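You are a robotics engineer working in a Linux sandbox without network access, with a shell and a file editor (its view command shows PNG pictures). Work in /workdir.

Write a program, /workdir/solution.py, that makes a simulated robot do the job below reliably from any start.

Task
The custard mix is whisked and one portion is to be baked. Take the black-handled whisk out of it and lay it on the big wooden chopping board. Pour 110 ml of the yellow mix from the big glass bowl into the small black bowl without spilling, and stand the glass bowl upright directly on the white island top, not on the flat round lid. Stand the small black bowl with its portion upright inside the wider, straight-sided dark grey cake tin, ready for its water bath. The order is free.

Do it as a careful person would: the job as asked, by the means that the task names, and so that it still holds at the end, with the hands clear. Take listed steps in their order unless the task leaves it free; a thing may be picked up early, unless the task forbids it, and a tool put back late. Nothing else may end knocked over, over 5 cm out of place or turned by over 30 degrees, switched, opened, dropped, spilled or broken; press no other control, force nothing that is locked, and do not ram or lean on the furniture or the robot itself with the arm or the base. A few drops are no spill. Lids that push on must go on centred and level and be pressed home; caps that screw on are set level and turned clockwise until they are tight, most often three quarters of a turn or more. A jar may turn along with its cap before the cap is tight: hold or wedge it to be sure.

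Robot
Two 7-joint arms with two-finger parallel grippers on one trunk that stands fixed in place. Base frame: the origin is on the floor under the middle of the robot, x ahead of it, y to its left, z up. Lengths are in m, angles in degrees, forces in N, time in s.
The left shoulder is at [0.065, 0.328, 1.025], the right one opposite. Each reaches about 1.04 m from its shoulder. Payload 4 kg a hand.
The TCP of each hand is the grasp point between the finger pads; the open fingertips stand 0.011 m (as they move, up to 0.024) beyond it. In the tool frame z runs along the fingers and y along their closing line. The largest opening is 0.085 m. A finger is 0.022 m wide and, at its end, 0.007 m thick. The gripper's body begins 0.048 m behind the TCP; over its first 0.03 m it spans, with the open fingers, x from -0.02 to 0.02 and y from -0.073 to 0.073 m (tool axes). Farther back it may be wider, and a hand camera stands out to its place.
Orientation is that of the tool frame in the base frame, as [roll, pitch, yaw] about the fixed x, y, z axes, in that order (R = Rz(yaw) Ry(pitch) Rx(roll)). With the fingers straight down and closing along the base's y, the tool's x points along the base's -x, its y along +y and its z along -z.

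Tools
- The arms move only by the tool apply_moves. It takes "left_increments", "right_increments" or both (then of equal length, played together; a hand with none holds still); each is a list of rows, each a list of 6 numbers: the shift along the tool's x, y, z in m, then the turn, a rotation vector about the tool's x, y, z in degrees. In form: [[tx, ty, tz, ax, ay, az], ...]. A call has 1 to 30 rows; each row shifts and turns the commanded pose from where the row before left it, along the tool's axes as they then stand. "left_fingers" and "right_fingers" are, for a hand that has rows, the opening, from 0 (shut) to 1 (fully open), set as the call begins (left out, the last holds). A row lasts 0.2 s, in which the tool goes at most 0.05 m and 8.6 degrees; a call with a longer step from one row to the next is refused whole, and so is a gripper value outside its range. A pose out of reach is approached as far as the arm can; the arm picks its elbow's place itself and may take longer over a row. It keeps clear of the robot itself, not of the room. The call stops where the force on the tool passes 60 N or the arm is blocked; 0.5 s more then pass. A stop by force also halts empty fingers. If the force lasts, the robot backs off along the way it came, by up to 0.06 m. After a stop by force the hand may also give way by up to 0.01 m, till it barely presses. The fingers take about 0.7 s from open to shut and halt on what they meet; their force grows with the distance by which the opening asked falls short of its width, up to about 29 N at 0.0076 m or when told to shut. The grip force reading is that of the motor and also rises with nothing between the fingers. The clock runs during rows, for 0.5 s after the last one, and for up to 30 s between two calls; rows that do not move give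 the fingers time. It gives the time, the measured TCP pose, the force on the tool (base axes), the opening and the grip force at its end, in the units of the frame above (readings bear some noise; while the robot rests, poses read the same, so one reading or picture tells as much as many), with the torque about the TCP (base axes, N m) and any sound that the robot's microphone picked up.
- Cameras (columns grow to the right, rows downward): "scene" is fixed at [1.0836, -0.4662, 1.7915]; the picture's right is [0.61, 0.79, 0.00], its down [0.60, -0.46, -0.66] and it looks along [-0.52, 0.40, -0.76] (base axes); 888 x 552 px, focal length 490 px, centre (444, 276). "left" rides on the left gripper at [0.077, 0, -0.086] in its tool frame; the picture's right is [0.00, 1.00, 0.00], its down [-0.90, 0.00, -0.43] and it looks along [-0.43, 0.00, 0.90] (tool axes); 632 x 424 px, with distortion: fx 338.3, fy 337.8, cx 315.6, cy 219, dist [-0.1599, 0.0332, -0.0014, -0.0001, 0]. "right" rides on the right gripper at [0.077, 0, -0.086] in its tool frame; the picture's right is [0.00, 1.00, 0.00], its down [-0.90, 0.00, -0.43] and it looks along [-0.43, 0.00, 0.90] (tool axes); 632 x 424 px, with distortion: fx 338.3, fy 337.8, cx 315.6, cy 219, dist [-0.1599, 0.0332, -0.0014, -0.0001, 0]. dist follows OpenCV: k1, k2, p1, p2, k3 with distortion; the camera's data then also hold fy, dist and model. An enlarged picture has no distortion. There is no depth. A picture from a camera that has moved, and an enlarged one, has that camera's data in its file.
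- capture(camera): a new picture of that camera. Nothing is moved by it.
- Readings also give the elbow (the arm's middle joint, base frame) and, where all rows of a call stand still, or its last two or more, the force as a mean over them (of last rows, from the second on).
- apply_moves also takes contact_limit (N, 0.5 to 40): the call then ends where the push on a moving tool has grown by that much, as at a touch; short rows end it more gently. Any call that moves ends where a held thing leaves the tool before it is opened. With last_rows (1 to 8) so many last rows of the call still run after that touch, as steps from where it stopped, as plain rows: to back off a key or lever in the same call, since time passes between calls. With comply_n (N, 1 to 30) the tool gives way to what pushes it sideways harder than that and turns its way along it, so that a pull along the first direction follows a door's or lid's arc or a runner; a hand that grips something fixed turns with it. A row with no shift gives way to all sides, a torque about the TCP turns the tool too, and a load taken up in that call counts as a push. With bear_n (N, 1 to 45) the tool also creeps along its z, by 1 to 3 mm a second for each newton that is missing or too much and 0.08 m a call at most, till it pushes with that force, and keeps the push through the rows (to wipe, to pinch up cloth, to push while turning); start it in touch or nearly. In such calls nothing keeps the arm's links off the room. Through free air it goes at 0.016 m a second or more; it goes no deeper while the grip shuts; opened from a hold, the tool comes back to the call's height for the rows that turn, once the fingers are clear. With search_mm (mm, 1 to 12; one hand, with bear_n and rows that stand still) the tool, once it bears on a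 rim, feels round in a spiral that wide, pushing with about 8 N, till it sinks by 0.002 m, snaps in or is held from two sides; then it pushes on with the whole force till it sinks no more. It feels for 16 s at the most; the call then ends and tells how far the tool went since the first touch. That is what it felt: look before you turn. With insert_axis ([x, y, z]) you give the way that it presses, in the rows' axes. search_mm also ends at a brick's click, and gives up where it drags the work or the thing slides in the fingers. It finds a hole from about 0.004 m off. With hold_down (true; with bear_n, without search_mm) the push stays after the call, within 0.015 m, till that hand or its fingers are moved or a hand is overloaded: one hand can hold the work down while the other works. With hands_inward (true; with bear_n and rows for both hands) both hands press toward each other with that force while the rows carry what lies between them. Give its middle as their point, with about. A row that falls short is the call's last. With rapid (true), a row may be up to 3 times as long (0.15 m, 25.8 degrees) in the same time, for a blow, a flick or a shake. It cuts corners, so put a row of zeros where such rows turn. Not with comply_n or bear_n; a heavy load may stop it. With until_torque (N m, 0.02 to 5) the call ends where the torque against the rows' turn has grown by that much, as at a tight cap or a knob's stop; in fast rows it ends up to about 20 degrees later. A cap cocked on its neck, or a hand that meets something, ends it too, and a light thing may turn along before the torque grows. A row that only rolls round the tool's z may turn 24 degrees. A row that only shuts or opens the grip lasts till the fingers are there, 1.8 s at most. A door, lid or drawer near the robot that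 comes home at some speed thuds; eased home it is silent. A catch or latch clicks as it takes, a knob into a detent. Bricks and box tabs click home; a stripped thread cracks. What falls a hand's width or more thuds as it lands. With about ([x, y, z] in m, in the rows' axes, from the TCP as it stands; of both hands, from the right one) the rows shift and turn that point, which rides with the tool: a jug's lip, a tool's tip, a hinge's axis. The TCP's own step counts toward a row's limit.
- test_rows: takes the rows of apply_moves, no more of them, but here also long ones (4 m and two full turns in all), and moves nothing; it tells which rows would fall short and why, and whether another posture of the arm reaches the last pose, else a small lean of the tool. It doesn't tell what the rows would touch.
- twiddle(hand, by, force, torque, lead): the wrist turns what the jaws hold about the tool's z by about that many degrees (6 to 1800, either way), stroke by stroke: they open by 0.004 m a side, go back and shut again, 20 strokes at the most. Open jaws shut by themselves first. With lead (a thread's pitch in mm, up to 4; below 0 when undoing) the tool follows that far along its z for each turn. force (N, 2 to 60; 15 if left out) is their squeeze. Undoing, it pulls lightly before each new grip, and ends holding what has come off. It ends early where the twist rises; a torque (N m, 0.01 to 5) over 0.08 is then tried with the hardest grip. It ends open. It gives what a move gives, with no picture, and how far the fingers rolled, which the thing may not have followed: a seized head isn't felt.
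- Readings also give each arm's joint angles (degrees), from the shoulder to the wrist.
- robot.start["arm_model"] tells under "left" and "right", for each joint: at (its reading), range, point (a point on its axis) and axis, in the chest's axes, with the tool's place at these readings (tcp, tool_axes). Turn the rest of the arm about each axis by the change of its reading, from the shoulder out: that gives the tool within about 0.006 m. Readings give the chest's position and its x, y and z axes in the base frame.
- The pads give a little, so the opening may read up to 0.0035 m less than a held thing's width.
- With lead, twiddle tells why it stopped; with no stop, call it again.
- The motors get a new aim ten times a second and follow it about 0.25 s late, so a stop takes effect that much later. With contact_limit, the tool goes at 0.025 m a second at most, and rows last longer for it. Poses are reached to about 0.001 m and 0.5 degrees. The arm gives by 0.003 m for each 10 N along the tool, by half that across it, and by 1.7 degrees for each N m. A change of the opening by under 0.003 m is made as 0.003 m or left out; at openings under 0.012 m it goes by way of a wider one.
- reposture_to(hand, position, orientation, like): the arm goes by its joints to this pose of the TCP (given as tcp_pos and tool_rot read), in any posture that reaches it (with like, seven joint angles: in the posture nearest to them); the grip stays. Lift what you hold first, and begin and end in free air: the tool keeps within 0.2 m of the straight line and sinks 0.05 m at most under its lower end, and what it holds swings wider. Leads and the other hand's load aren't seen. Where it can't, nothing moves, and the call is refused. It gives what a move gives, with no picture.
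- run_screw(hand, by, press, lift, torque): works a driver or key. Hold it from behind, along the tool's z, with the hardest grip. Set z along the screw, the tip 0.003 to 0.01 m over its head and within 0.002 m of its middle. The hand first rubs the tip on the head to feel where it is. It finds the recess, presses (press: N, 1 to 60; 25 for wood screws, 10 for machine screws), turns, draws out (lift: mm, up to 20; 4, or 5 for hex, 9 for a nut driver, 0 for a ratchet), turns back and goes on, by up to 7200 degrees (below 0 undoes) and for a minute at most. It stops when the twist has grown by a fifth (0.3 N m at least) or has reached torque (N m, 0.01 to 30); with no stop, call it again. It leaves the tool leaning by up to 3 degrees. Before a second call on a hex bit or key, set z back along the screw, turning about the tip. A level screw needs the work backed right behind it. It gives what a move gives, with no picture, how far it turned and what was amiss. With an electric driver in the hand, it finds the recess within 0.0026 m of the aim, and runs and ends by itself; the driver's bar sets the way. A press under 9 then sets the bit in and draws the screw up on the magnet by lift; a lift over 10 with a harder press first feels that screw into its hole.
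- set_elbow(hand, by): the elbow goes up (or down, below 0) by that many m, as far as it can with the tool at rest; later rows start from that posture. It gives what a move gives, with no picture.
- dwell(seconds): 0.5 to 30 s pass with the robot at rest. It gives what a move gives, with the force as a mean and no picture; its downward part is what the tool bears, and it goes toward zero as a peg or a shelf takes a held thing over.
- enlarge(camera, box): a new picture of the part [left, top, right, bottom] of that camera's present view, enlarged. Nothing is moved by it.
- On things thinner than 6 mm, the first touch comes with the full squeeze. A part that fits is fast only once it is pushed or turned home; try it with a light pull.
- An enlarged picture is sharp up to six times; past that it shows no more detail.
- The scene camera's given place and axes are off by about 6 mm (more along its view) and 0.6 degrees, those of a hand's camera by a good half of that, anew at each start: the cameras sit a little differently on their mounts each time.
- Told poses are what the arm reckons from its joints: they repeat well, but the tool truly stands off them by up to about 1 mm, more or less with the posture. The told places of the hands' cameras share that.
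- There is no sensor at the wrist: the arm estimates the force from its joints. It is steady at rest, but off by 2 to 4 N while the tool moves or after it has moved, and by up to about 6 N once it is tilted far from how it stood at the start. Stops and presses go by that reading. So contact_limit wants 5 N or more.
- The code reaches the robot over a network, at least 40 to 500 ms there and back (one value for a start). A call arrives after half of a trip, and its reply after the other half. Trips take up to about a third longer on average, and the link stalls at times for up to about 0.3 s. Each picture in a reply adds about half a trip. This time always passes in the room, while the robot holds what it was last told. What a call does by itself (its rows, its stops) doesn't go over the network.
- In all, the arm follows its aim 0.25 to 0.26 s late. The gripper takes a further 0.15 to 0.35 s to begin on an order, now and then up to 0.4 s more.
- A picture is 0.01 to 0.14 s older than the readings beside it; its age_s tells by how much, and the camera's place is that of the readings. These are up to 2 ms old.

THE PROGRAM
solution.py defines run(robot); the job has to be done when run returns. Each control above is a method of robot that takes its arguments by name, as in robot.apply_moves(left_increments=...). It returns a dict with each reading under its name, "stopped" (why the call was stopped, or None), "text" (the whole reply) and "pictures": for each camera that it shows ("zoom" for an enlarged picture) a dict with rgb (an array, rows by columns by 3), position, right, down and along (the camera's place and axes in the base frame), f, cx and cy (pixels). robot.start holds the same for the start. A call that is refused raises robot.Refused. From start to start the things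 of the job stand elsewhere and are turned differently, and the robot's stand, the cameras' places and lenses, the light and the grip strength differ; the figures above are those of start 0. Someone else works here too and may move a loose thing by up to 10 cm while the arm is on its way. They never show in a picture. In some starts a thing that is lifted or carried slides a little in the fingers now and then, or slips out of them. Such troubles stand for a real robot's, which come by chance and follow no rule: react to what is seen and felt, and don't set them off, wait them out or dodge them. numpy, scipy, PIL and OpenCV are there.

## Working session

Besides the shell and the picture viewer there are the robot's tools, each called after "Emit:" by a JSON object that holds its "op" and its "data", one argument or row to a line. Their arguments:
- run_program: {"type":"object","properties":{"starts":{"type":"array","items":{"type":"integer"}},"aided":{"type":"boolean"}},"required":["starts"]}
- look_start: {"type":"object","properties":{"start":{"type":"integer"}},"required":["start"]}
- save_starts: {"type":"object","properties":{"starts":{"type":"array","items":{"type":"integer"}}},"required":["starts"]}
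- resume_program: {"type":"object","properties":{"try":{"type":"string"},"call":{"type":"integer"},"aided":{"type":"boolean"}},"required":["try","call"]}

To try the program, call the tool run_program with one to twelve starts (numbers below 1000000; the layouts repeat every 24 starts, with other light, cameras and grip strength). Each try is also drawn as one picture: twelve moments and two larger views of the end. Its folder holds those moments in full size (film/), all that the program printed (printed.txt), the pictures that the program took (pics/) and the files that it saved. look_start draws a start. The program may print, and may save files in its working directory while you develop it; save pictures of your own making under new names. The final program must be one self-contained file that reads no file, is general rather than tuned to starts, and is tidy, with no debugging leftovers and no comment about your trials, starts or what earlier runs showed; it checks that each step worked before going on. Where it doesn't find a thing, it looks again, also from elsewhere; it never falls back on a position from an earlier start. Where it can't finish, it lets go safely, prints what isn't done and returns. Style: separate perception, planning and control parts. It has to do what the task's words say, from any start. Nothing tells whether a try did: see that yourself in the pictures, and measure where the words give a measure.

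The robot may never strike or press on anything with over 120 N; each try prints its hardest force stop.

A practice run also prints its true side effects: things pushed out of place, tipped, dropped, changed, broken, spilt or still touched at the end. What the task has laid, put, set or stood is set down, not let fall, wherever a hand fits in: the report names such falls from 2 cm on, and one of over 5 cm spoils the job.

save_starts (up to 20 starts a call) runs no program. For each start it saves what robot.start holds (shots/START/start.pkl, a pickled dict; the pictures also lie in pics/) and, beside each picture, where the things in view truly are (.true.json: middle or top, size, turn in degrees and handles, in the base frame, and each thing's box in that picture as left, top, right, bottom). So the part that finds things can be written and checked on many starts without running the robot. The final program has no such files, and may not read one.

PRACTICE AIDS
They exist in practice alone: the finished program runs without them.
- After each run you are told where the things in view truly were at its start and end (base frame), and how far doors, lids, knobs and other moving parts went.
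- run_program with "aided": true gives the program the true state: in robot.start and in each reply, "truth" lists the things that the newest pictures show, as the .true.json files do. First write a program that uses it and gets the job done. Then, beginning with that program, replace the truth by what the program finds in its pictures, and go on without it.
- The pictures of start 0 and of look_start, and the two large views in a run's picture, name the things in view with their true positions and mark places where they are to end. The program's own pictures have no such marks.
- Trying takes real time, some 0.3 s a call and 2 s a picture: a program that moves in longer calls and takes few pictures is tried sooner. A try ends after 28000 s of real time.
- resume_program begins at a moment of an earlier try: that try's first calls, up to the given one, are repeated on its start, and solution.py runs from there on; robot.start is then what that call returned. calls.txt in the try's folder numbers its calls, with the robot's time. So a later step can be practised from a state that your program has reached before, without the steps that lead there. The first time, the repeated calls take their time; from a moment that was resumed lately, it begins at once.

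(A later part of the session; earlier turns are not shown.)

```bash
cd /workdir; grep -v "spot_\|capture\|enlarge" runs/012_start2/log.txt | sed 's/J\[[^]]*\]//g' | cut -c1-170
```

```text
      TRUTH whisk [0.553, -0.269, 0.983] 4 [[0.506, -0.192, 0.977]]
      TRUTH glass mixing bowl [0.597, 0.088, 0.96] 1
      TRUTH black bowl [0.445, 0.319, 0.945] 0
      TRUTH cake tin_top [0.69, 0.36, 0.914]
      TRUTH bowl lid [0.581, 0.086, 0.915] 0
      TRUTH cake tin [0.69, 0.36, 0.947] 0
      TRUTH chopping board [0.562, -0.272, 0.935] 0
  1   94.9 apply_ l n1 [0.574, 0.1909, 0.9955] F[2, 0, -10] w0.0076  r n1 [0.5739, -0.0165, 0.9943] F[-1, -2, -4] w0.0072   
      TRUTH glass mixing bowl [0.595, 0.088, 0.961] 2
      TRUTH bowl lid [0.58, 0.086, 0.915] 0
   grip  30.9 31.2 [0.06, -0.01, -0.85] [0.2, 0.05, 1.15]
  2   95.9 apply_ l n1 [0.5746, 0.1908, 1.0016] F[1, -1, -10] w0.0072  r n1 [0.5748, -0.0166, 1.0007] F[-1, -2, -5] w0.0072   
      TRUTH glass mixing bowl [0.596, 0.088, 0.968] 2
   grip  30.6 30.7 [-0.03, -0.08, -1.01] [0.21, 0.21, 1.02]
  3   96.8 apply_ l n1 [0.5744, 0.1912, 1.0103] F[-1, 0, -12] w0.0072  r n1 [0.5745, -0.0163, 1.0087] F[-1, -2, -6] w0.0072   
      TRUTH glass mixing bowl [0.596, 0.088, 0.976] 2
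   grip  30.7 30.5 [0.04, -0.56, -1.12] [0.21, 0.07, 1.09]
  4   97.7 apply_ l n1 [0.5743, 0.1913, 1.0153] F[2, -1, -12] w0.0072  r n1 [0.5749, -0.0163, 1.0141] F[-1, -1, -6] w0.0072   
      TRUTH glass mixing bowl [0.596, 0.088, 0.981] 2
   grip  30.1 31.1 [-0.05, -0.22, -0.99] [-0.02, 0.1, 1.22]
  5   98.7 apply_ l n1 [0.5743, 0.1908, 1.0219] F[2, 0, -10] w0.0072  r n1 [0.5747, -0.0168, 1.0212] F[-1, -2, -7] w0.0072   
      TRUTH glass mixing bowl [0.596, 0.088, 0.988] 2
   grip  30.6 30.2 [-0.06, 0.07, -1.06] [0.18, -0.31, 1.05]
  6   99.6 apply_ l n1 [0.5744, 0.1908, 1.028] F[1, -2, -10] w0.0072  r n1 [0.5748, -0.0165, 1.0277] F[-1, -2, -8] w0.0072   
      TRUTH glass mixing bowl [0.596, 0.088, 0.994] 2
   grip  30.5 30.6 [-0.03, -0.1, -0.76] [0.18, -0.11, 1.03]
  7  100.5 apply_ l n1 [0.5746, 0.1908, 1.0337] F[0, 2, -10] w0.0072  r n1 [0.5752, -0.0164, 1.0336] F[-1, -3, -8] w0.0072   
      TRUTH glass mixing bowl [0.596, 0.088, 1.0] 2
   grip  31.0 30.5 [-0.38, -0.25, -1.1] [0.05, 0.04, 1.04]
  8  101.5 apply_ l n1 [0.5746, 0.1911, 1.0395] F[0, 2, -9] w0.0072  r n1 [0.5751, -0.0165, 1.0396] F[-1, -2, -7] w0.0072   
      TRUTH glass mixing bowl [0.596, 0.088, 1.006] 2
   grip  31.2 31.3 [-0.4, 0.01, -1.11] [0.04, 0.09, 0.89]
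  9  102.4 apply_ l n1 [0.575, 0.1909, 1.0453] F[1, 1, -9] w0.0072  r n1 [0.5754, -0.0167, 1.0456] F[-1, -1, -7] w0.0072   
      TRUTH glass mixing bowl [0.596, 0.088, 1.012] 2
   grip  30.7 31.2 [-0.33, 0.06, -0.98] [-0.1, -0.02, 1.06]
 10  103.3 apply_ l n1 [0.5743, 0.1948, 1.0493] F[0, 3, -13] w0.0065  r n1 [0.576, -0.0186, 1.0533] F[-1, -2, -2] w0.0101   
      TRUTH glass mixing bowl [0.597, 0.095, 1.007] 5
   grip  31.5 3.0 [0.34, -0.47, 0.12] [0.11, -0.33, 0.01]
 11  104.2 apply_ l n1 [0.5755, 0.1958, 1.0538] F[3, 3, -11] w0.0065  r n1 [0.5773, -0.0197, 1.0578] F[-2, -5, -3] w0.0068   
      TRUTH glass mixing bowl [0.598, 0.096, 1.011] 6
   grip  32.5 32.0 [0.47, 0.55, 0.03] [0.0, -0.02, 0.31]
 12  105.2 apply_ l n1 [0.576, 0.1958, 1.0596] F[2, 4, -11] w0.0065  r n1 [0.577, -0.0201, 1.064] F[-1, -5, -3] w0.0068   
      TRUTH glass mixing bowl [0.599, 0.096, 1.017] 6
   grip  31.9 31.9 [0.36, 0.5, 0.05] [0.23, -0.08, 0.25]
 13  106.1 apply_ l n1 [0.5755, 0.196, 1.0657] F[2, 4, -12] w0.0065  r n1 [0.5769, -0.0196, 1.0697] F[-1, -5, -3] w0.0068   
      TRUTH glass mixing bowl [0.598, 0.096, 1.023] 6
   grip  31.2 31.5 [0.38, 0.26, -0.05] [0.18, -0.12, 0.48]
 14  107.1 apply_ l n1 [0.5757, 0.196, 1.0719] F[2, 4, -11] w0.0065  r n1 [0.577, -0.0198, 1.0762] F[-1, -5, -3] w0.0068   
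      TRUTH glass mixing bowl [0.598, 0.096, 1.029] 6
   grip  32.0 31.8 [0.39, 0.31, -0.04] [0.22, -0.02, 0.13]
 15  108.0 apply_ l n1 [0.5758, 0.1958, 1.0773] F[1, 4, -10] w0.0065  r n1 [0.5767, -0.02, 1.0821] F[-2, -5, -3] w0.0068   
      TRUTH glass mixing bowl [0.598, 0.096, 1.034] 6
   grip  31.7 32.4 [0.45, 0.35, 0.05] [0.0, -0.21, 0.21]
 16  108.9 apply_ l n1 [0.5759, 0.1952, 1.0837] F[3, 4, -10] w0.0065  r n1 [0.5767, -0.0205, 1.0885] F[-2, -5, -4] w0.0068   
      TRUTH glass mixing bowl [0.598, 0.095, 1.041] 6
   grip  31.6 31.8 [0.42, 0.54, -0.01] [0.15, -0.15, 0.19]
 17  109.9 apply_ l n1 [0.5659, 0.1959, 1.084] F[2, 3, -11] w0.0065  r n1 [0.5668, -0.0199, 1.0886] F[-2, -6, -4] w0.0068   
      TRUTH glass mixing bowl [0.588, 0.096, 1.041] 6
   grip  31.8 31.8 [0.55, 0.39, 0.11] [0.29, -0.22, 0.33]
 18  110.8 apply_ l n1 [0.5562, 0.1961, 1.0836] F[2, 5, -11] w0.0065  r n1 [0.5573, -0.0195, 1.0887] F[-2, -7, -2] w0.0068   
      TRUTH glass mixing bowl [0.579, 0.096, 1.041] 6
   grip  32.5 31.9 [0.37, 0.46, 0.02] [0.19, 0.02, 0.4]
 19  111.7 apply_ l n1 [0.5459, 0.1959, 1.0838] F[3, 6, -12] w0.0065  r n1 [0.5473, -0.0199, 1.0887] F[-2, -8, -3] w0.0068   
      TRUTH glass mixing bowl [0.569, 0.096, 1.041] 6
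   grip  31.6 31.9 [0.36, 0.48, 0.02] [0.23, 0.18, 0.52]
 20  112.6 apply_ l n1 [0.536, 0.1962, 1.0841] F[2, 6, -13] w0.0065  r n1 [0.5374, -0.0196, 1.0889] F[-2, -8, -3] w0.0068   
      TRUTH glass mixing bowl [0.559, 0.096, 1.041] 6
   grip  31.9 31.7 [0.47, 0.29, 0.02] [0.16, -0.03, 0.58]
 21  113.5 apply_ l n1 [0.5266, 0.1957, 1.0842] F[2, 5, -10] w0.0065  r n1 [0.5274, -0.02, 1.0887] F[-1, -9, -4] w0.0068   
      TRUTH glass mixing bowl [0.549, 0.096, 1.041] 6
   grip  31.6 32.0 [0.46, 0.61, 0.05] [0.43, -0.2, 0.32]
 22  114.5 apply_ l n1 [0.5164, 0.196, 1.0837] F[2, 7, -12] w0.0065  r n1 [0.5179, -0.0198, 1.0885] F[-2, -10, -4] w0.0068   
      TRUTH glass mixing bowl [0.539, 0.096, 1.041] 6
   grip  31.8 31.9 [0.59, 0.47, 0.09] [0.39, -0.2, 0.64]
      TRUTH glass mixing bowl [0.539, 0.095, 1.041] 6
```

```bash
cd /workdir; ls; ls dev runs src; wc -l src/*; cat src/0_head.py
```

```text
dev
pics
runs
shots
solution.py
src
start0
dev:
build.sh
e1.py
e2.py
e3.py
e4.py
e5.py
e6.py
kin.py
lamp.py
lib0.py
m.png
m0.png
m1.png
m2.png
mont.py
pm.py
pourlog.sh
psim.py
pt.py
resume.py
sh.py
sh2.py
slides.py
src_009
summ.py
t1.py
t10.py
t11.py
t12.py
t13.py
t14.py
t15.py
t16.py
t17.py
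t18.py
t19.py
t2.py
t20.py
t21.py
t3.py
t4.py
t5.py
t6.py
t7.py
t8.py
t9.py
vis.py
wrap.py
x1.py
x2.py

runs:
002_start0
003_start0
004_start0
005_start0
006_start0
007_start0
008_start0
008_start2
008_start6
009_start0
009_start6
010_start0
010_start1
010_start2
010_start3
010_start4
010_start5
010_start6
010_start7
011_start6
012_start2

src:
0_head.py
1_perception.py
2_planning.py
3_control.py
  140 src/0_head.py
  472 src/1_perception.py
  310 src/2_planning.py
  613 src/3_control.py
 1535 total
"""Portion the custard: whisk onto the board, 110 ml into the black bowl, both bowls put down.

The glass bowl is too heavy for one pinch on its rim, so both hands carry and tip it, while the
cameras that ride on them watch the level rise in the black bowl.
Poses are 4 x 4 matrices in the base frame; lengths are in m, angles in degrees, volumes in ml.
"""
from collections import namedtuple
from contextlib import contextmanager, suppress
from functools import cached_property
from itertools import chain, islice
from time import process_time

import cv2
import numpy as np
from scipy.ndimage import gaussian_filter1d
from scipy.optimize import least_squares
from scipy.spatial.transform import Rotation

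# ======================================================================================
# The things of the job, and geometry
# ======================================================================================

PORTION = 110.0
TOP = 0.910                   # height of the island top
HEADROOM = 1.41               # joints stay below this over the island, where the lamp hangs
HANDS = ("left", "right")
UP = np.array([0.0, 0.0, 1.0])

# Round vessels: (radius, height over the foot) along the outside and the inside, from foot to rim.
Vessel = namedtuple("Vessel", "name outside inside")
GLASS = Vessel("glass bowl",
               np.array([(0.045, 0.0), (0.065, 0.013), (0.078, 0.025), (0.088, 0.035), (0.098, 0.05),
                         (0.106, 0.07), (0.111, 0.086), (0.1168, 0.091)]),
               np.array([(0.035, 0.004), (0.05, 0.008), (0.062, 0.015), (0.075, 0.025), (0.084, 0.035),
                         (0.094, 0.05), (0.102, 0.07), (0.107, 0.085), (0.112, 0.093)]))
BLACK = Vessel("black bowl",
               np.array([(0.041, 0.0), (0.054, 0.028), (0.0634, 0.070)]),
               np.array([(0.040, 0.022), (0.049, 0.026), (0.0530, 0.030), (0.0624, 0.070)]))
TIN = Vessel("cake tin",
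             np.array([(0.101, 0.0), (0.1045, 0.074)]),
             np.array([(0.095, 0.004), (0.098, 0.074)]))
LID_RADIUS, LID_FLOOR = 0.134, 0.003
BOARD_SIZE, BOARD_TOP = (0.304, 0.404), TOP + 0.05
HANDLE_LENGTH, HANDLE_WIDTH = 0.112, 0.030
WHISK_MIDDLE = 0.088          # from the middle of the handle to the middle of the whisk


class Trouble(Exception):
    """A step could not be done."""


def rim_of(vessel):
    """Radius and height of a vessel's rim."""
    return vessel.outside[-1]


def unit(vector):
    vector = np.asarray(vector, float)
    return vector / np.linalg.norm(vector, axis=-1, keepdims=True)


def radial(azimuth):
    """Level unit vectors at the given azimuths."""
    angle = np.radians(azimuth)
    return np.stack([np.cos(angle), np.sin(angle), np.zeros_like(angle)], -1)


def azimuth_of(vector):
    return float(np.degrees(np.arctan2(vector[1], vector[0])))


def level_distance(a, b):
    return np.linalg.norm(np.asarray(a)[..., :2] - np.asarray(b)[..., :2], axis=-1)


def turn(vector):
    return Rotation.from_rotvec(np.asarray(vector, float), degrees=True).as_matrix()


def turn_vector(matrix):
    return Rotation.from_matrix(matrix).as_rotvec(degrees=True)


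def tipped(heading, tilt):
    """Axes that face along the heading and are tipped forward by the tilt."""
    return turn([0, 0, heading]) @ turn([0, tilt, 0])


def axes_from(z_axis, x_axis):
    z_axis = unit(z_axis)
    x_axis = unit(x_axis - z_axis * (x_axis @ z_axis))
    return np.column_stack([x_axis, np.cross(z_axis, x_axis), z_axis])


def pose_of(position, axes=None):
    pose = np.eye(4)
    pose[:3, 3] = position
    if axes is not None:
        pose[:3, :3] = axes
    return pose


def shifted(pose, shift):
    return pose_of(pose[:3, 3] + shift, pose[:3, :3])


def carried(pose, points):
    """Points given in a pose's frame, in the base frame."""
    return np.asarray(points) @ pose[:3, :3].T + pose[:3, 3]


def pose_gap(a, b):
    """Distance and angle between two poses."""
    return np.linalg.norm(a[:3, 3] - b[:3, 3]), np.linalg.norm(turn_vector(a[:3, :3].T @ b[:3, :3]))


def blend(a, b, share):
    step = turn_vector(a[:3, :3].T @ b[:3, :3])
    return pose_of(a[:3, 3] + share * (b[:3, 3] - a[:3, 3]), a[:3, :3] @ turn(share * step))


def rim_frame(vessel, foot, heading=0.0):
    """Pose of the middle of the rim of a vessel that stands upright on the given foot point."""
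    return pose_of(foot + rim_of(vessel)[1] * UP, tipped(heading, 0.0))


def tilt_of(pose):
    return float(np.degrees(np.arccos(np.clip(pose[2, 2], -1.0, 1.0))))


def volume_below(vessel, level, tilt=0.0):
    """What a tipped vessel holds under a level, given as a height over the middle of its rim."""
    heights = np.linspace(vessel.inside[0, 1], vessel.inside[-1, 1], 400)
    radii = np.interp(heights, vessel.inside[:, 1], vessel.inside[:, 0])
    angle = np.radians(max(tilt, 0.2))
    shore = ((heights - rim_of(vessel)[1]) * np.cos(angle) - level) / np.sin(angle)
    share = np.clip(shore / radii, -1.0, 1.0)
    areas = radii ** 2 * (np.arccos(share) - share * np.sqrt(1.0 - share ** 2))
    return float(areas.sum() * (heights[1] - heights[0]) * 1e6)
```

```bash
cd /workdir; sed -n 1,330p src/1_perception.py
```

```text
# ======================================================================================
# Perception: from pictures to places and levels
# ======================================================================================

WORK_AREA = (np.array([0.22, -0.62]), np.array([1.05, 0.62]))

BEAD = 0.1125                 # radius of the middle of the glass bowl's rim
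FRONT_ARCS = {"left": np.arange(-90.0, 60.0, 3.0), "right": np.arange(-57.0, 91.0, 3.0)}

# The black bowl during the pour: where it stands, whether its floor is covered, and the volume if it can be read.
Sighting = namedtuple("Sighting", "foot covered volume")


def ramp(values, low, high):
    return np.clip((values - low) / (high - low), 0.0, 1.0)


class View:
    """A picture with its camera model. Whatever is hidden or outside the picture reads as NaN."""

    def __init__(self, picture, covers=(), mount_error=0.0):
        self.rgb = np.asarray(picture["rgb"], np.float32)
        self.age = picture.get("age_s", 0.0)
        self.origin = np.asarray(picture["position"], float) + mount_error
        self.axes = np.array([picture["right"], picture["down"], picture["along"]], float)
        self.focal = np.array([picture["f"], picture.get("fy", picture["f"])], float)
        self.centre = np.array([picture["cx"], picture["cy"]], float)
        self.dist = np.asarray(picture.get("dist", np.zeros(5)), float)
        self.size = np.array(self.rgb.shape[1::-1])
        self.hidden = np.zeros(self.rgb.shape[:2], np.uint8)
        for corners in covers:
            pixels = self.project(corners, clip=True)
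            cv2.fillConvexPoly(self.hidden, cv2.convexHull(pixels.round().astype(np.int32)), 1)

    def project(self, points, clip=False):
        local = (np.asarray(points, float) - self.origin) @ self.axes.T
        flat = local[..., :2] / np.maximum(local[..., 2:], 1e-3)
        spread = (flat ** 2).sum(-1, keepdims=True)
        k1, k2, p1, p2, k3 = self.dist
        near = np.minimum(spread, 2.2)
        skew = 2 * flat.prod(-1, keepdims=True) * [p1, p2] + (near + 2 * flat ** 2) * [p2, p1]
        bent = flat * (1 + near * (k1 + near * (k2 + near * k3))) + np.where(spread < 2.2, skew, 0.0)
        pixels = self.centre + self.focal * bent
        return np.clip(pixels, -1e4, 1e4) if clip else np.where(local[..., 2:] > 0.01, pixels, -1e4)

    def rays(self, pixels):
        matrix = np.array([[self.focal[0], 0, self.centre[0]], [0, self.focal[1], self.centre[1]], [0, 0, 1]])
        flat = cv2.undistortPoints(np.asarray(pixels, float).reshape(-1, 1, 2), matrix, self.dist)[:, 0]
        return unit(np.column_stack([flat, np.ones(len(flat))]) @ self.axes)

    def sample(self, image, points):
        pixels = np.clip(self.project(points), -1e4, 1e4).astype(np.float32)
        shape = pixels.shape[:-1]
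        pixels = pixels.reshape(-1, shape[-1], 2)
        values = cv2.remap(image, pixels, None, cv2.INTER_LINEAR, borderMode=cv2.BORDER_CONSTANT,
                           borderValue=float("nan"))
        return values.reshape(shape)

    def masked(self, image):
        return np.where(self.hidden, np.nan, image).astype(np.float32)

    @cached_property
    def smooth(self):
        return cv2.GaussianBlur(self.rgb, (0, 0), 0.8) + 1.0

    @cached_property
    def white(self):
        """Brightness of the lit island top."""
        return float(np.percentile(self.smooth[::4, ::4].max(-1), 92))

    @cached_property
    def light(self):
        """Logarithm of the brightness, 0 for the lit island top."""
        return self.masked(np.log((self.smooth.max(-1) + 10.0) / (self.white + 10.0)))

    @cached_property
    def shade(self):
        """Like light, but from all three colours, which shows clear glass against a glaring top."""
        return self.masked(np.log((self.smooth.mean(-1) + 10.0) / (self.white + 10.0)))

    @cached_property
    def yellow(self):
        red, green, blue = cv2.split(self.smooth)
        return self.masked(ramp(green / red, 0.58, 0.66) * ramp(blue / green, 0.70, 0.50)
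                           * ramp(red / self.white, 0.25, 0.40))

    @cached_property
    def wood(self):
        red, green, blue = cv2.split(self.smooth)
        return self.masked(ramp(green / red, 0.70, 0.64) * ramp(blue / green, 0.62, 0.52)
                           * ramp(red / self.white, 0.22, 0.32))

    @cached_property
    def busy(self):
        """Strength of the edges, per pixel."""
        shade = np.log(cv2.GaussianBlur(self.smooth.mean(-1), (0, 0), 0.8) + 10.0)
        return self.masked(np.hypot(cv2.Sobel(shade, -1, 1, 0), cv2.Sobel(shade, -1, 0, 1)) / 8.0)

    @cached_property
    def bare(self):
        """1 where the picture shows plain white top."""
        pale = self.smooth.min(-1) > np.maximum(0.38 * self.white, 0.62 * self.smooth.max(-1))
        return self.masked(pale & (np.nan_to_num(self.busy, nan=1.0) < 0.035))


def finger_corners(tool, opening):
    """Corners of a box around each finger of a hand."""
    gap = opening / 2
    tip = 0.029 - 0.013 * (opening / 0.085) ** 2
    outline = [(0.014, gap - 0.004, tip), (0.014, gap + 0.015, tip), (0.016, gap - 0.004, tip - 0.05),
               (0.016, gap + 0.024, tip - 0.04)]
    links = [(0.016, gap - 0.004, tip - 0.05), (0.024, gap + 0.02, tip - 0.04), (0.024, 0.078, -0.05),
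             (0.024, 0.0, -0.05)]
    return [carried(tool, [(end * x, side * y, z) for x, y, z in part for end in (-1, 1)])
            for side in (-1, 1) for part in (outline, links)]


def hull_of(vessel, rim, margin=0.005):
    """Points around a vessel whose rim has the given pose."""
    spokes = radial(np.arange(0.0, 360.0, 10.0))
    return carried(rim, np.concatenate([(radius + margin) * spokes + (height - rim_of(vessel)[1]) * UP
                                        for radius, height in vessel.outside[[0, -2, -1]]]))


def grid_over(area, step, height):
    xs, ys = (np.arange(low, high + step / 2, step) for low, high in zip(*area))
    return np.stack([*np.meshgrid(xs, ys, indexing="ij"), np.full((len(xs), len(ys)), height)], -1)


def area_around(point, reach):
    return WORK_AREA if point is None else (point[:2] - reach, point[:2] + reach)


def mean_seen(values, unseen):
    """Mean along the last axis, with a fixed value for what is out of sight."""
    return np.nan_to_num(values, nan=unseen).mean(-1)


def best_of(places, scores):
    index = np.unravel_index(np.argmax(scores), scores.shape)
    return places[index].copy(), float(scores[index])


# ---- rims ----------------------------------------------------------------------------

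def rim_rays(view, image, rim, radius, azimuths, reach, least):
    """Rays to the edge near a circle where the image gets brighter outward."""
    offsets = np.linspace(-reach, reach, 41)
    spokes = radial(azimuths)
    profile = view.sample(image, carried(rim, (radius + offsets)[:, None] * spokes[:, None]))
    width = max(1.0, 0.0004 / (offsets[1] - offsets[0]))
    slope = np.nan_to_num(gaussian_filter1d(profile, width, axis=1, order=1, mode="nearest"))
    peak = slope[:, 1:-1].argmax(1) + 1
    rows = np.arange(len(peak))
    before, top, after = (slope[rows, peak + k] for k in (-1, 0, 1))
    fine = np.clip(0.5 * (before - after) / np.minimum(before - 2 * top + after, -1e-9), -1, 1)
    found = offsets[peak] + fine * (offsets[1] - offsets[0])
    strong = top / (offsets[1] - offsets[0]) * 0.001 > least
    return (carried(rim, (radius + found)[:, None] * spokes) - view.origin)[strong]


def plane_radius(origin, rays, rim):
    """How far from the middle of a rim the rays cross its plane."""
    normal, offset = rim[:3, 2], rim[:3, 3] - origin
    return np.linalg.norm(rays * ((offset @ normal) / (rays @ normal))[..., None] - offset, axis=-1)


def fit_rim(sights, radius, place, slack, reaches, least):
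    """Fit a circle to its edges in one or more views.

    sights are (view, image, azimuths); place makes the circle's pose of the unknowns, which start at
    zero and are expected within slack. Returns the pose and the share of the edge that agrees with it.
    """
    slack = np.asarray(slack, float)
    unknowns = np.zeros(len(slack))
    for reach in reaches:
        rim = place(unknowns * slack)
        edges = [(view.origin, rim_rays(view, image, rim, radius, azimuths, reach, least))
                 for view, image, azimuths in sights]

        def misfit(trial):
            pose = place(trial * slack)
            gaps = [plane_radius(origin, rays, pose) - radius for origin, rays in edges]
            return np.concatenate([*gaps, 0.0005 * trial]) * 1000.0

        fit = least_squares(misfit, unknowns, loss="cauchy", f_scale=max(0.4, reach * 120), max_nfev=25)
        unknowns = fit.x
    agreeing = np.sum(np.abs(fit.fun[:-len(slack)]) < 1.3)
    return place(unknowns * slack), agreeing / max(1, sum(len(azimuths) for _, _, azimuths in sights))


# ---- the dark vessels ----------------------------------------------------------------

def outline_of(view, vessel, feet, azimuths):
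    """Outline of upright vessels as seen in the plane of their rim, and where the rim itself forms it."""
    spokes = radial(azimuths)
    radii, heights = vessel.outside.T
    eye = view.origin[2] - feet.reshape(-1, 3)[0, 2]
    scales = (eye - heights[-1]) / (eye - heights)
    middles = view.origin + scales[:, None] * (feet[..., None, :] + heights[:, None] * UP - view.origin)
    widest = (middles @ spokes.T + (scales * radii)[:, None]).argmax(-2)
    middle = np.take_along_axis(middles, widest[..., None], axis=-2)
    return middle + (scales * radii)[widest][..., None] * spokes, widest == len(radii) - 1


def spot_dark_vessel(view, vessel, area, floor=TOP, step=0.008):
    """Likeliest foot point of a dark vessel within an area, and a score from 0 to 1."""
    feet = grid_over(area, step, floor)
    azimuths = np.arange(0.0, 360.0, 12.0)
    outline, _ = outline_of(view, vessel, feet, azimuths)
    margin = step * radial(azimuths)
    outer, inner = view.sample(view.light, outline + margin), view.sample(view.light, outline - margin)
    deeper = view.sample(view.light, outline - 1.8 * margin)
    dark = ramp(np.fmax(inner, deeper), -0.45, -0.75)
    return best_of(feet, mean_seen(ramp(outer - inner, 0.1, 0.5) * dark, 0.15))


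def fit_dark_rim(view, vessel, rim, slack, reaches=(0.010, 0.004, 0.002)):
    """Refine the place of a dark vessel's rim; slack tells how far it may be off along x, y and z."""
    azimuths = np.arange(0.0, 360.0, 3.0)
    radius, height = rim_of(vessel)
    _, against_top = outline_of(view, vessel, rim[:3, 3] - height * UP, azimuths)
    return fit_rim([(view, view.light, azimuths[against_top])], radius,
                   lambda shift: pose_of(rim[:3, 3] + shift), slack, reaches, 0.08)


def find_dark_vessel(view, vessel, near=None, reach=0.15, floor=TOP):
    """Foot point of the black bowl or the cake tin, or None."""
    foot, score = spot_dark_vessel(view, vessel, area_around(near, reach), floor)
    if score < 0.4:
        return None
    rim, agreeing = fit_dark_rim(view, vessel, rim_frame(vessel, foot), (0.02, 0.02, 1e-5))
    return np.append(rim[:2, 3], floor) if agreeing > 0.3 else None


# ---- the glass bowl ------------------------------------------------------------------

def spot_custard(view, area, radius):
    """Middle of a round yellow pool of about that radius, and a score from 0 to 1."""
    places = grid_over(area, 0.008, TOP + 0.04)
    spokes = radius * radial(np.arange(0.0, 360.0, 20.0))
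    pool = np.concatenate([share * spokes for share in (0.35, 0.63, 0.83)])
    around = np.concatenate([share * spokes for share in (1.15, 1.45)])
    inside = mean_seen(view.sample(view.yellow, places[..., None, :] + pool), 0.3)
    outside = mean_seen(view.sample(view.yellow, places[..., None, :] + around), 0.15)
    return best_of(places, inside - outside)


def bead_strengths(view, rim, azimuths, offsets, blur):
    """How much like the glass bowl's thin rim the picture looks, at offsets across the rim's expected line."""
    points = carried(rim, BEAD * radial(azimuths))
    normals = unit(np.cross(radial(azimuths + 90.0) @ rim[:3, :3].T, points - view.origin))
    step = offsets[1] - offsets[0]
    profile = view.sample(view.shade, points[:, None] + offsets[:, None] * normals[:, None])
    profile = gaussian_filter1d(profile, 0.001 / step, axis=1)
    inner, outer = (np.roll(profile, side * round(0.005 / step), axis=1) - profile for side in (1, -1))
    ridge = np.nan_to_num(np.maximum(np.minimum(inner, outer), -np.maximum(inner, outer)))
    ridge = np.maximum(ridge, 0.0)
    ridge /= gaussian_filter1d(ridge, 0.002 / step, axis=1) + 0.03
    return gaussian_filter1d(ridge, blur / step, axis=1), points, normals


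def fit_glass_rim(sights, rim, spans):
    """Pose of the glass bowl's rim near a guess, and how well the pictures bear it out.

    sights are (view, azimuths); spans tell how far it may be off along its x, y and z and about its x and y.
    """
    spans = np.asarray(spans, float)
    count = {2: 31, 3: 17, 4: 11, 5: 9}[np.count_nonzero(spans)]
    grid = np.stack(np.meshgrid(*(np.linspace(-1, 1, count) if span else [0.0] for span in spans)), -1).reshape(-1, 5)
    offsets = np.arange(-0.045, 0.045, 0.0004)
    moved = np.zeros(5)
    for scale, blur in ((1.0, 0.0015), (0.4, 0.0008), (0.15, 0.0004)):
        trials = grid * scale * spans
        support = 0.0
        for view, azimuths in sights:
            strengths, points, normals = bead_strengths(view, rim, azimuths, offsets, blur)
            levers = np.column_stack([normals @ rim[:3, :3],
                                      np.radians(np.cross(points - rim[:3, 3], normals) @ rim[:3, :2])])
            cells = np.clip((trials @ levers.T - offsets[0]) / 0.0004 + 0.5, 0, len(offsets) - 1).astype(int)
            support = support + strengths[np.arange(len(azimuths)), cells].mean(1) / len(sights)
        best = np.argmax(support - 0.02 * ((moved + grid * scale) ** 2).sum(1))
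        moved += grid[best] * scale
        rim = rim @ pose_of(trials[best, :3], turn([*trials[best, 3:], 0.0]))
    return rim, float(support[best])


def find_glass(view, near=None, reach=0.15):
    """Foot point of the standing glass bowl, or None."""
    pool, score = spot_custard(view, area_around(near, reach), 0.087)
    if score < 0.3:
        return None
    foot = np.append(pool[:2], TOP + LID_FLOOR)
    rim, support = fit_glass_rim([(view, np.arange(0.0, 360.0, 4.0))], rim_frame(GLASS, foot), (0.03, 0.03, 0, 0, 0))
    return np.append(rim[:2, 3], foot[2]) if support > 0.25 else None


def rim_seen_by_each(views, rim):
    """Middle of the standing glass bowl's rim as each hand sees it from over its grip; None if it has gone."""
    fits = {hand: fit_glass_rim([(views[hand], FRONT_ARCS[hand])], rim, (0.022, 0.022, 0.01, 0, 0)) for hand in HANDS}
    middles = {hand: seen[:3, 3] for hand, (seen, support) in fits.items() if support > 0.6}
    return middles if len(middles) == 2 and level_distance(*middles.values()) < 0.025 else None


def find_held_glass(views, rim):
    """Pose of the rim of the glass bowl between the hands, or None."""
    seen, support = fit_glass_rim([(views[hand], FRONT_ARCS[hand]) for hand in HANDS], rim,
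                                  (0.009, 0.004, 0.009, 5.0, 7.0))
    return seen if support > 0.4 else None


def black_bowl_under_lip(views, foot):
    """Foot point of the black bowl as seen past and through the held glass bowl; None if it has gone."""
    fits = [fit_dark_rim(view, BLACK, rim_frame(BLACK, foot), (0.02, 0.02, 1e-5)) for view in views.values()]
    middles = [rim[:2, 3] for rim, agreeing in fits if agreeing > 0.33 and level_distance(rim[:3, 3], foot) < 0.025]
    return np.append(np.mean(middles, axis=0), foot[2]) if middles else None


# ---- levels --------------------------------------------------------------------------

def shore_points(view, image, vessel, rim, azimuths, least):
    """Where the custard meets the wall, in the rim's frame; one point for each azimuth that shows it."""
    heights = np.arange(vessel.inside[0, 1], vessel.inside[-1, 1], 0.0002)
    radii = np.interp(heights, vessel.inside[:, 1], vessel.inside[:, 0])
    local = radii[:, None] * radial(azimuths)[:, None] + (heights - rim_of(vessel)[1])[:, None] * UP
    wall = carried(rim, local)
    in_sight = plane_radius(view.origin, wall - view.origin, rim) < vessel.inside[-1, 0] + 0.0005
    profile = np.where(in_sight, view.sample(image, wall), np.nan)
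    fall = np.nan_to_num(-gaussian_filter1d(profile, 3.0, axis=1, order=1, mode="nearest")) * 7.5
```

```bash
cd /workdir; sed -n 330,700p src/1_perception.py
```

```text
    fall = np.nan_to_num(-gaussian_filter1d(profile, 3.0, axis=1, order=1, mode="nearest")) * 7.5
    peak = fall.argmax(1)
    rows = np.arange(len(peak))
    below = view.sample(view.yellow, wall[rows, np.maximum(peak - 12, 0)])
    return local[rows, peak][(fall[rows, peak] > least) & (np.nan_to_num(below) > 0.5)]


def custard_in_glass(views, rim):
    """Volume of custard in the held glass bowl, or None."""
    arcs = {"left": np.arange(-50.0, 15.0, 2.0), "right": np.arange(-15.0, 50.0, 2.0)}
    shore = np.concatenate([shore_points(views[hand], views[hand].yellow, GLASS, rim, arcs[hand], 0.25)
                            for hand in HANDS])
    return volume_below(GLASS, np.median(shore @ rim[2, :3]), tilt_of(rim)) if len(shore) > 15 else None


def custard_in_black_bowl(view, foot):
    """What a close view shows of the black bowl near a foot point; None if it is not there."""
    rim, agreeing = fit_dark_rim(view, BLACK, rim_frame(BLACK, foot), (0.02, 0.02, 0.01))
    if agreeing < 0.25:
        return None
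    red, green, blue = cv2.split(view.smooth)
    glow = view.masked(np.log(red + 0.5 * np.maximum(green - blue, 0.0) + 25.0))
    azimuths = azimuth_of(rim[:3, 3] - view.origin) + np.arange(-80.0, 80.1, 2.0)
    radius, height = BLACK.inside[0]
    floor = view.sample(view.yellow, carried(rim, radius * radial(azimuths) + (height - rim_of(BLACK)[1]) * UP))
    covered = mean_seen(floor, 0.5) > 0.6
    levels = shore_points(view, glow, BLACK, rim, azimuths, 0.15)[:, 2]
    close = levels[np.abs(levels - np.median(levels)) < 0.0012] if len(levels) else levels
    clear = covered and len(close) > max(9, 0.4 * len(levels))
    return Sighting(np.append(rim[:2, 3], foot[2]), covered, volume_below(BLACK, close.mean()) if clear else None)


def portion_in_tin(view, near, reach):
    """Whether a pool as small as the black bowl's lies within the cake tin; None if the tin is not seen."""
    tin = find_dark_vessel(view, TIN, near, reach)
    if tin is None:
        return None
    pool, score = spot_custard(view, area_around(tin, 0.1), 0.05)
    return score > 0.35 and level_distance(pool, tin) < 0.05


# ---- the board, the whisk and the free top -------------------------------------------

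def find_board(view, near=None, reach=0.15, least=0.45):
    """Pose of the middle of the chopping board's top, with x across its short side, or None."""
    low, high = area_around(near, reach)
    step = 0.008
    half = np.linalg.norm(high - low) / 2 + 0.3
    square = grid_over((np.full(2, -half), np.full(2, half)), step, 0.0)
    inner = tuple(int(side / step) // 2 * 2 + 1 for side in BOARD_SIZE[::-1])
    outer = tuple(cells + 12 for cells in inner)
    best = (least, None)
    for heading in np.arange(-90.0, 90.0, 3.0):
        axes = tipped(heading, 0.0)
        places = carried(pose_of(np.append((low + high) / 2, BOARD_TOP), axes), square)
        wood = np.nan_to_num(view.sample(view.wood, places), nan=0.3)
        on, around = (cv2.boxFilter(wood, -1, size, normalize=False) for size in (inner, outer))
        scores = on / np.prod(inner) - 0.5 * (around - on) / (np.prod(outer) - np.prod(inner))
        within = np.all((places[..., :2] >= low) & (places[..., :2] <= high), -1)
        middle, score = best_of(places, np.where(within, scores, 0.0))
        if score > best[0]:
            best = (score, pose_of(middle, axes))
    return best[1]


def dark_bars(view, darkest, distance):
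    """Thick, dark, oblong blobs: the rays to the two ends of each, and its width as an angle."""
    dark = (np.nan_to_num(view.light, nan=0.0) < darkest).astype(np.uint8)
    size = int(0.016 * view.focal[0] / distance) // 2 * 2 + 1
    dark = cv2.morphologyEx(dark, cv2.MORPH_CLOSE, np.ones((5, 5), np.uint8))
    dark = cv2.morphologyEx(dark, cv2.MORPH_OPEN, cv2.getStructuringElement(cv2.MORPH_ELLIPSE, (size, size)))
    bars = []
    for contour in cv2.findContours(dark, cv2.RETR_EXTERNAL, cv2.CHAIN_APPROX_NONE)[0]:
        pixels = contour[:, 0].astype(float)
        if pixels.min() < 2 or np.any(pixels.max(0) > view.size - 3):
            continue
        local = view.rays(pixels) @ view.axes.T
        flat = local[:, :2] / local[:, 2:]
        middle = flat.mean(0)
        along, across = np.linalg.svd(flat - middle, full_matrices=False)[2]
        length, width = (flat - middle) @ along, (flat - middle) @ across
        if np.ptp(length) > 1.8 * np.ptp(width):
            inset = 0.25 * np.ptp(width)
            ends = [np.append(middle + along * end, 1.0) for end in (length.min() + inset, length.max() - inset)]
            bars.append((unit(np.array(ends) @ view.axes), np.ptp(width)))
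    return bars


def meeting_point(origins, rays):
    """The point nearest to two rays, and how far apart they pass."""
    depths = np.linalg.lstsq(np.column_stack([rays[0], -rays[1]]), origins[1] - origins[0], rcond=None)[0]
    points = [origin + depth * ray for origin, depth, ray in zip(origins, depths, rays)]
    return (points[0] + points[1]) / 2, np.linalg.norm(points[0] - points[1])


def find_whisk(views, height):
    """Middle of the whisk's handle and the direction toward its wires, from two views; or None."""
    origins = [view.origin for view in views]
    best = (3.0, None)
    for darkest in (-0.75, -0.95, -1.15):
        first, second = (dark_bars(view, darkest, view.origin[2] - height) for view in views)
        for (rays_a, width), (rays_b, _) in ((a, b) for a in first for b in second):
            for rays_c in (rays_b, rays_b[::-1]):
                ends, gaps = zip(*(meeting_point(origins, pair) for pair in zip(rays_a, rays_c)))
                middle = (ends[0] + ends[1]) / 2
                thickness = width * ((middle - origins[0]) @ views[0].axes[2])
                misfit = np.linalg.norm([max(gaps) / 0.004, (thickness - HANDLE_WIDTH) / 0.005,
                                         (np.linalg.norm(ends[1] - ends[0]) + 0.012 - HANDLE_LENGTH) / 0.008])
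                if misfit < best[0] and TOP < middle[2] < TOP + 0.22:
                    best = (misfit, (middle, unit(ends[1] - ends[0])))
    if best[1] is None:
        return None
    middle, axis = best[1]
    if abs(axis[2]) > 0.25:
        return middle, -np.sign(axis[2]) * axis

    def wires(direction):
        places = middle + np.linspace(0.065, 0.11, 20)[:, None, None] * direction
        places = places + np.linspace(-0.012, 0.012, 25)[:, None] * unit(np.cross(UP, direction))
        return sum(np.nan_to_num(view.sample(view.busy, places), nan=0.03).max(1).mean() for view in views)

    return middle, max((axis, -axis), key=wires)


def handle_is_at(view, handle, axis):
    """Whether a close view shows the dark handle along that line."""
    line = handle + np.linspace(-0.03, 0.035, 14)[:, None] * axis
    across = np.array([-0.006, 0.0, 0.006])[:, None, None] * unit(np.cross(axis, handle - view.origin))
    return np.mean(np.nan_to_num(view.sample(view.light, line + across), nan=-1.0) < -0.55) > 0.85


def clearance_map(views, bowl=None):
    """Places on the island top, and how far each is from anything but plain top or the given black bowl."""
    step = 0.004
    places = grid_over((WORK_AREA[0], WORK_AREA[1] + [0.15, 0.0]), step, TOP)
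    bare = np.any([np.nan_to_num(view.sample(view.bare, places)) > 0.5 for view in views], axis=0)
    if bowl is not None:
        bare |= (level_distance(places, bowl) < rim_of(BLACK)[0] + 0.015) & (places[..., 0] > bowl[0] - 0.04)
    _, labels, stats, _ = cv2.connectedComponentsWithStats((~bare).astype(np.uint8))
    bare |= (stats[:, cv2.CC_STAT_AREA] < 8)[labels]
    padded = np.pad(bare, 1).astype(np.uint8)
    return places, step * cv2.distanceTransform(padded, cv2.DIST_L2, 5)[1:-1, 1:-1]
```

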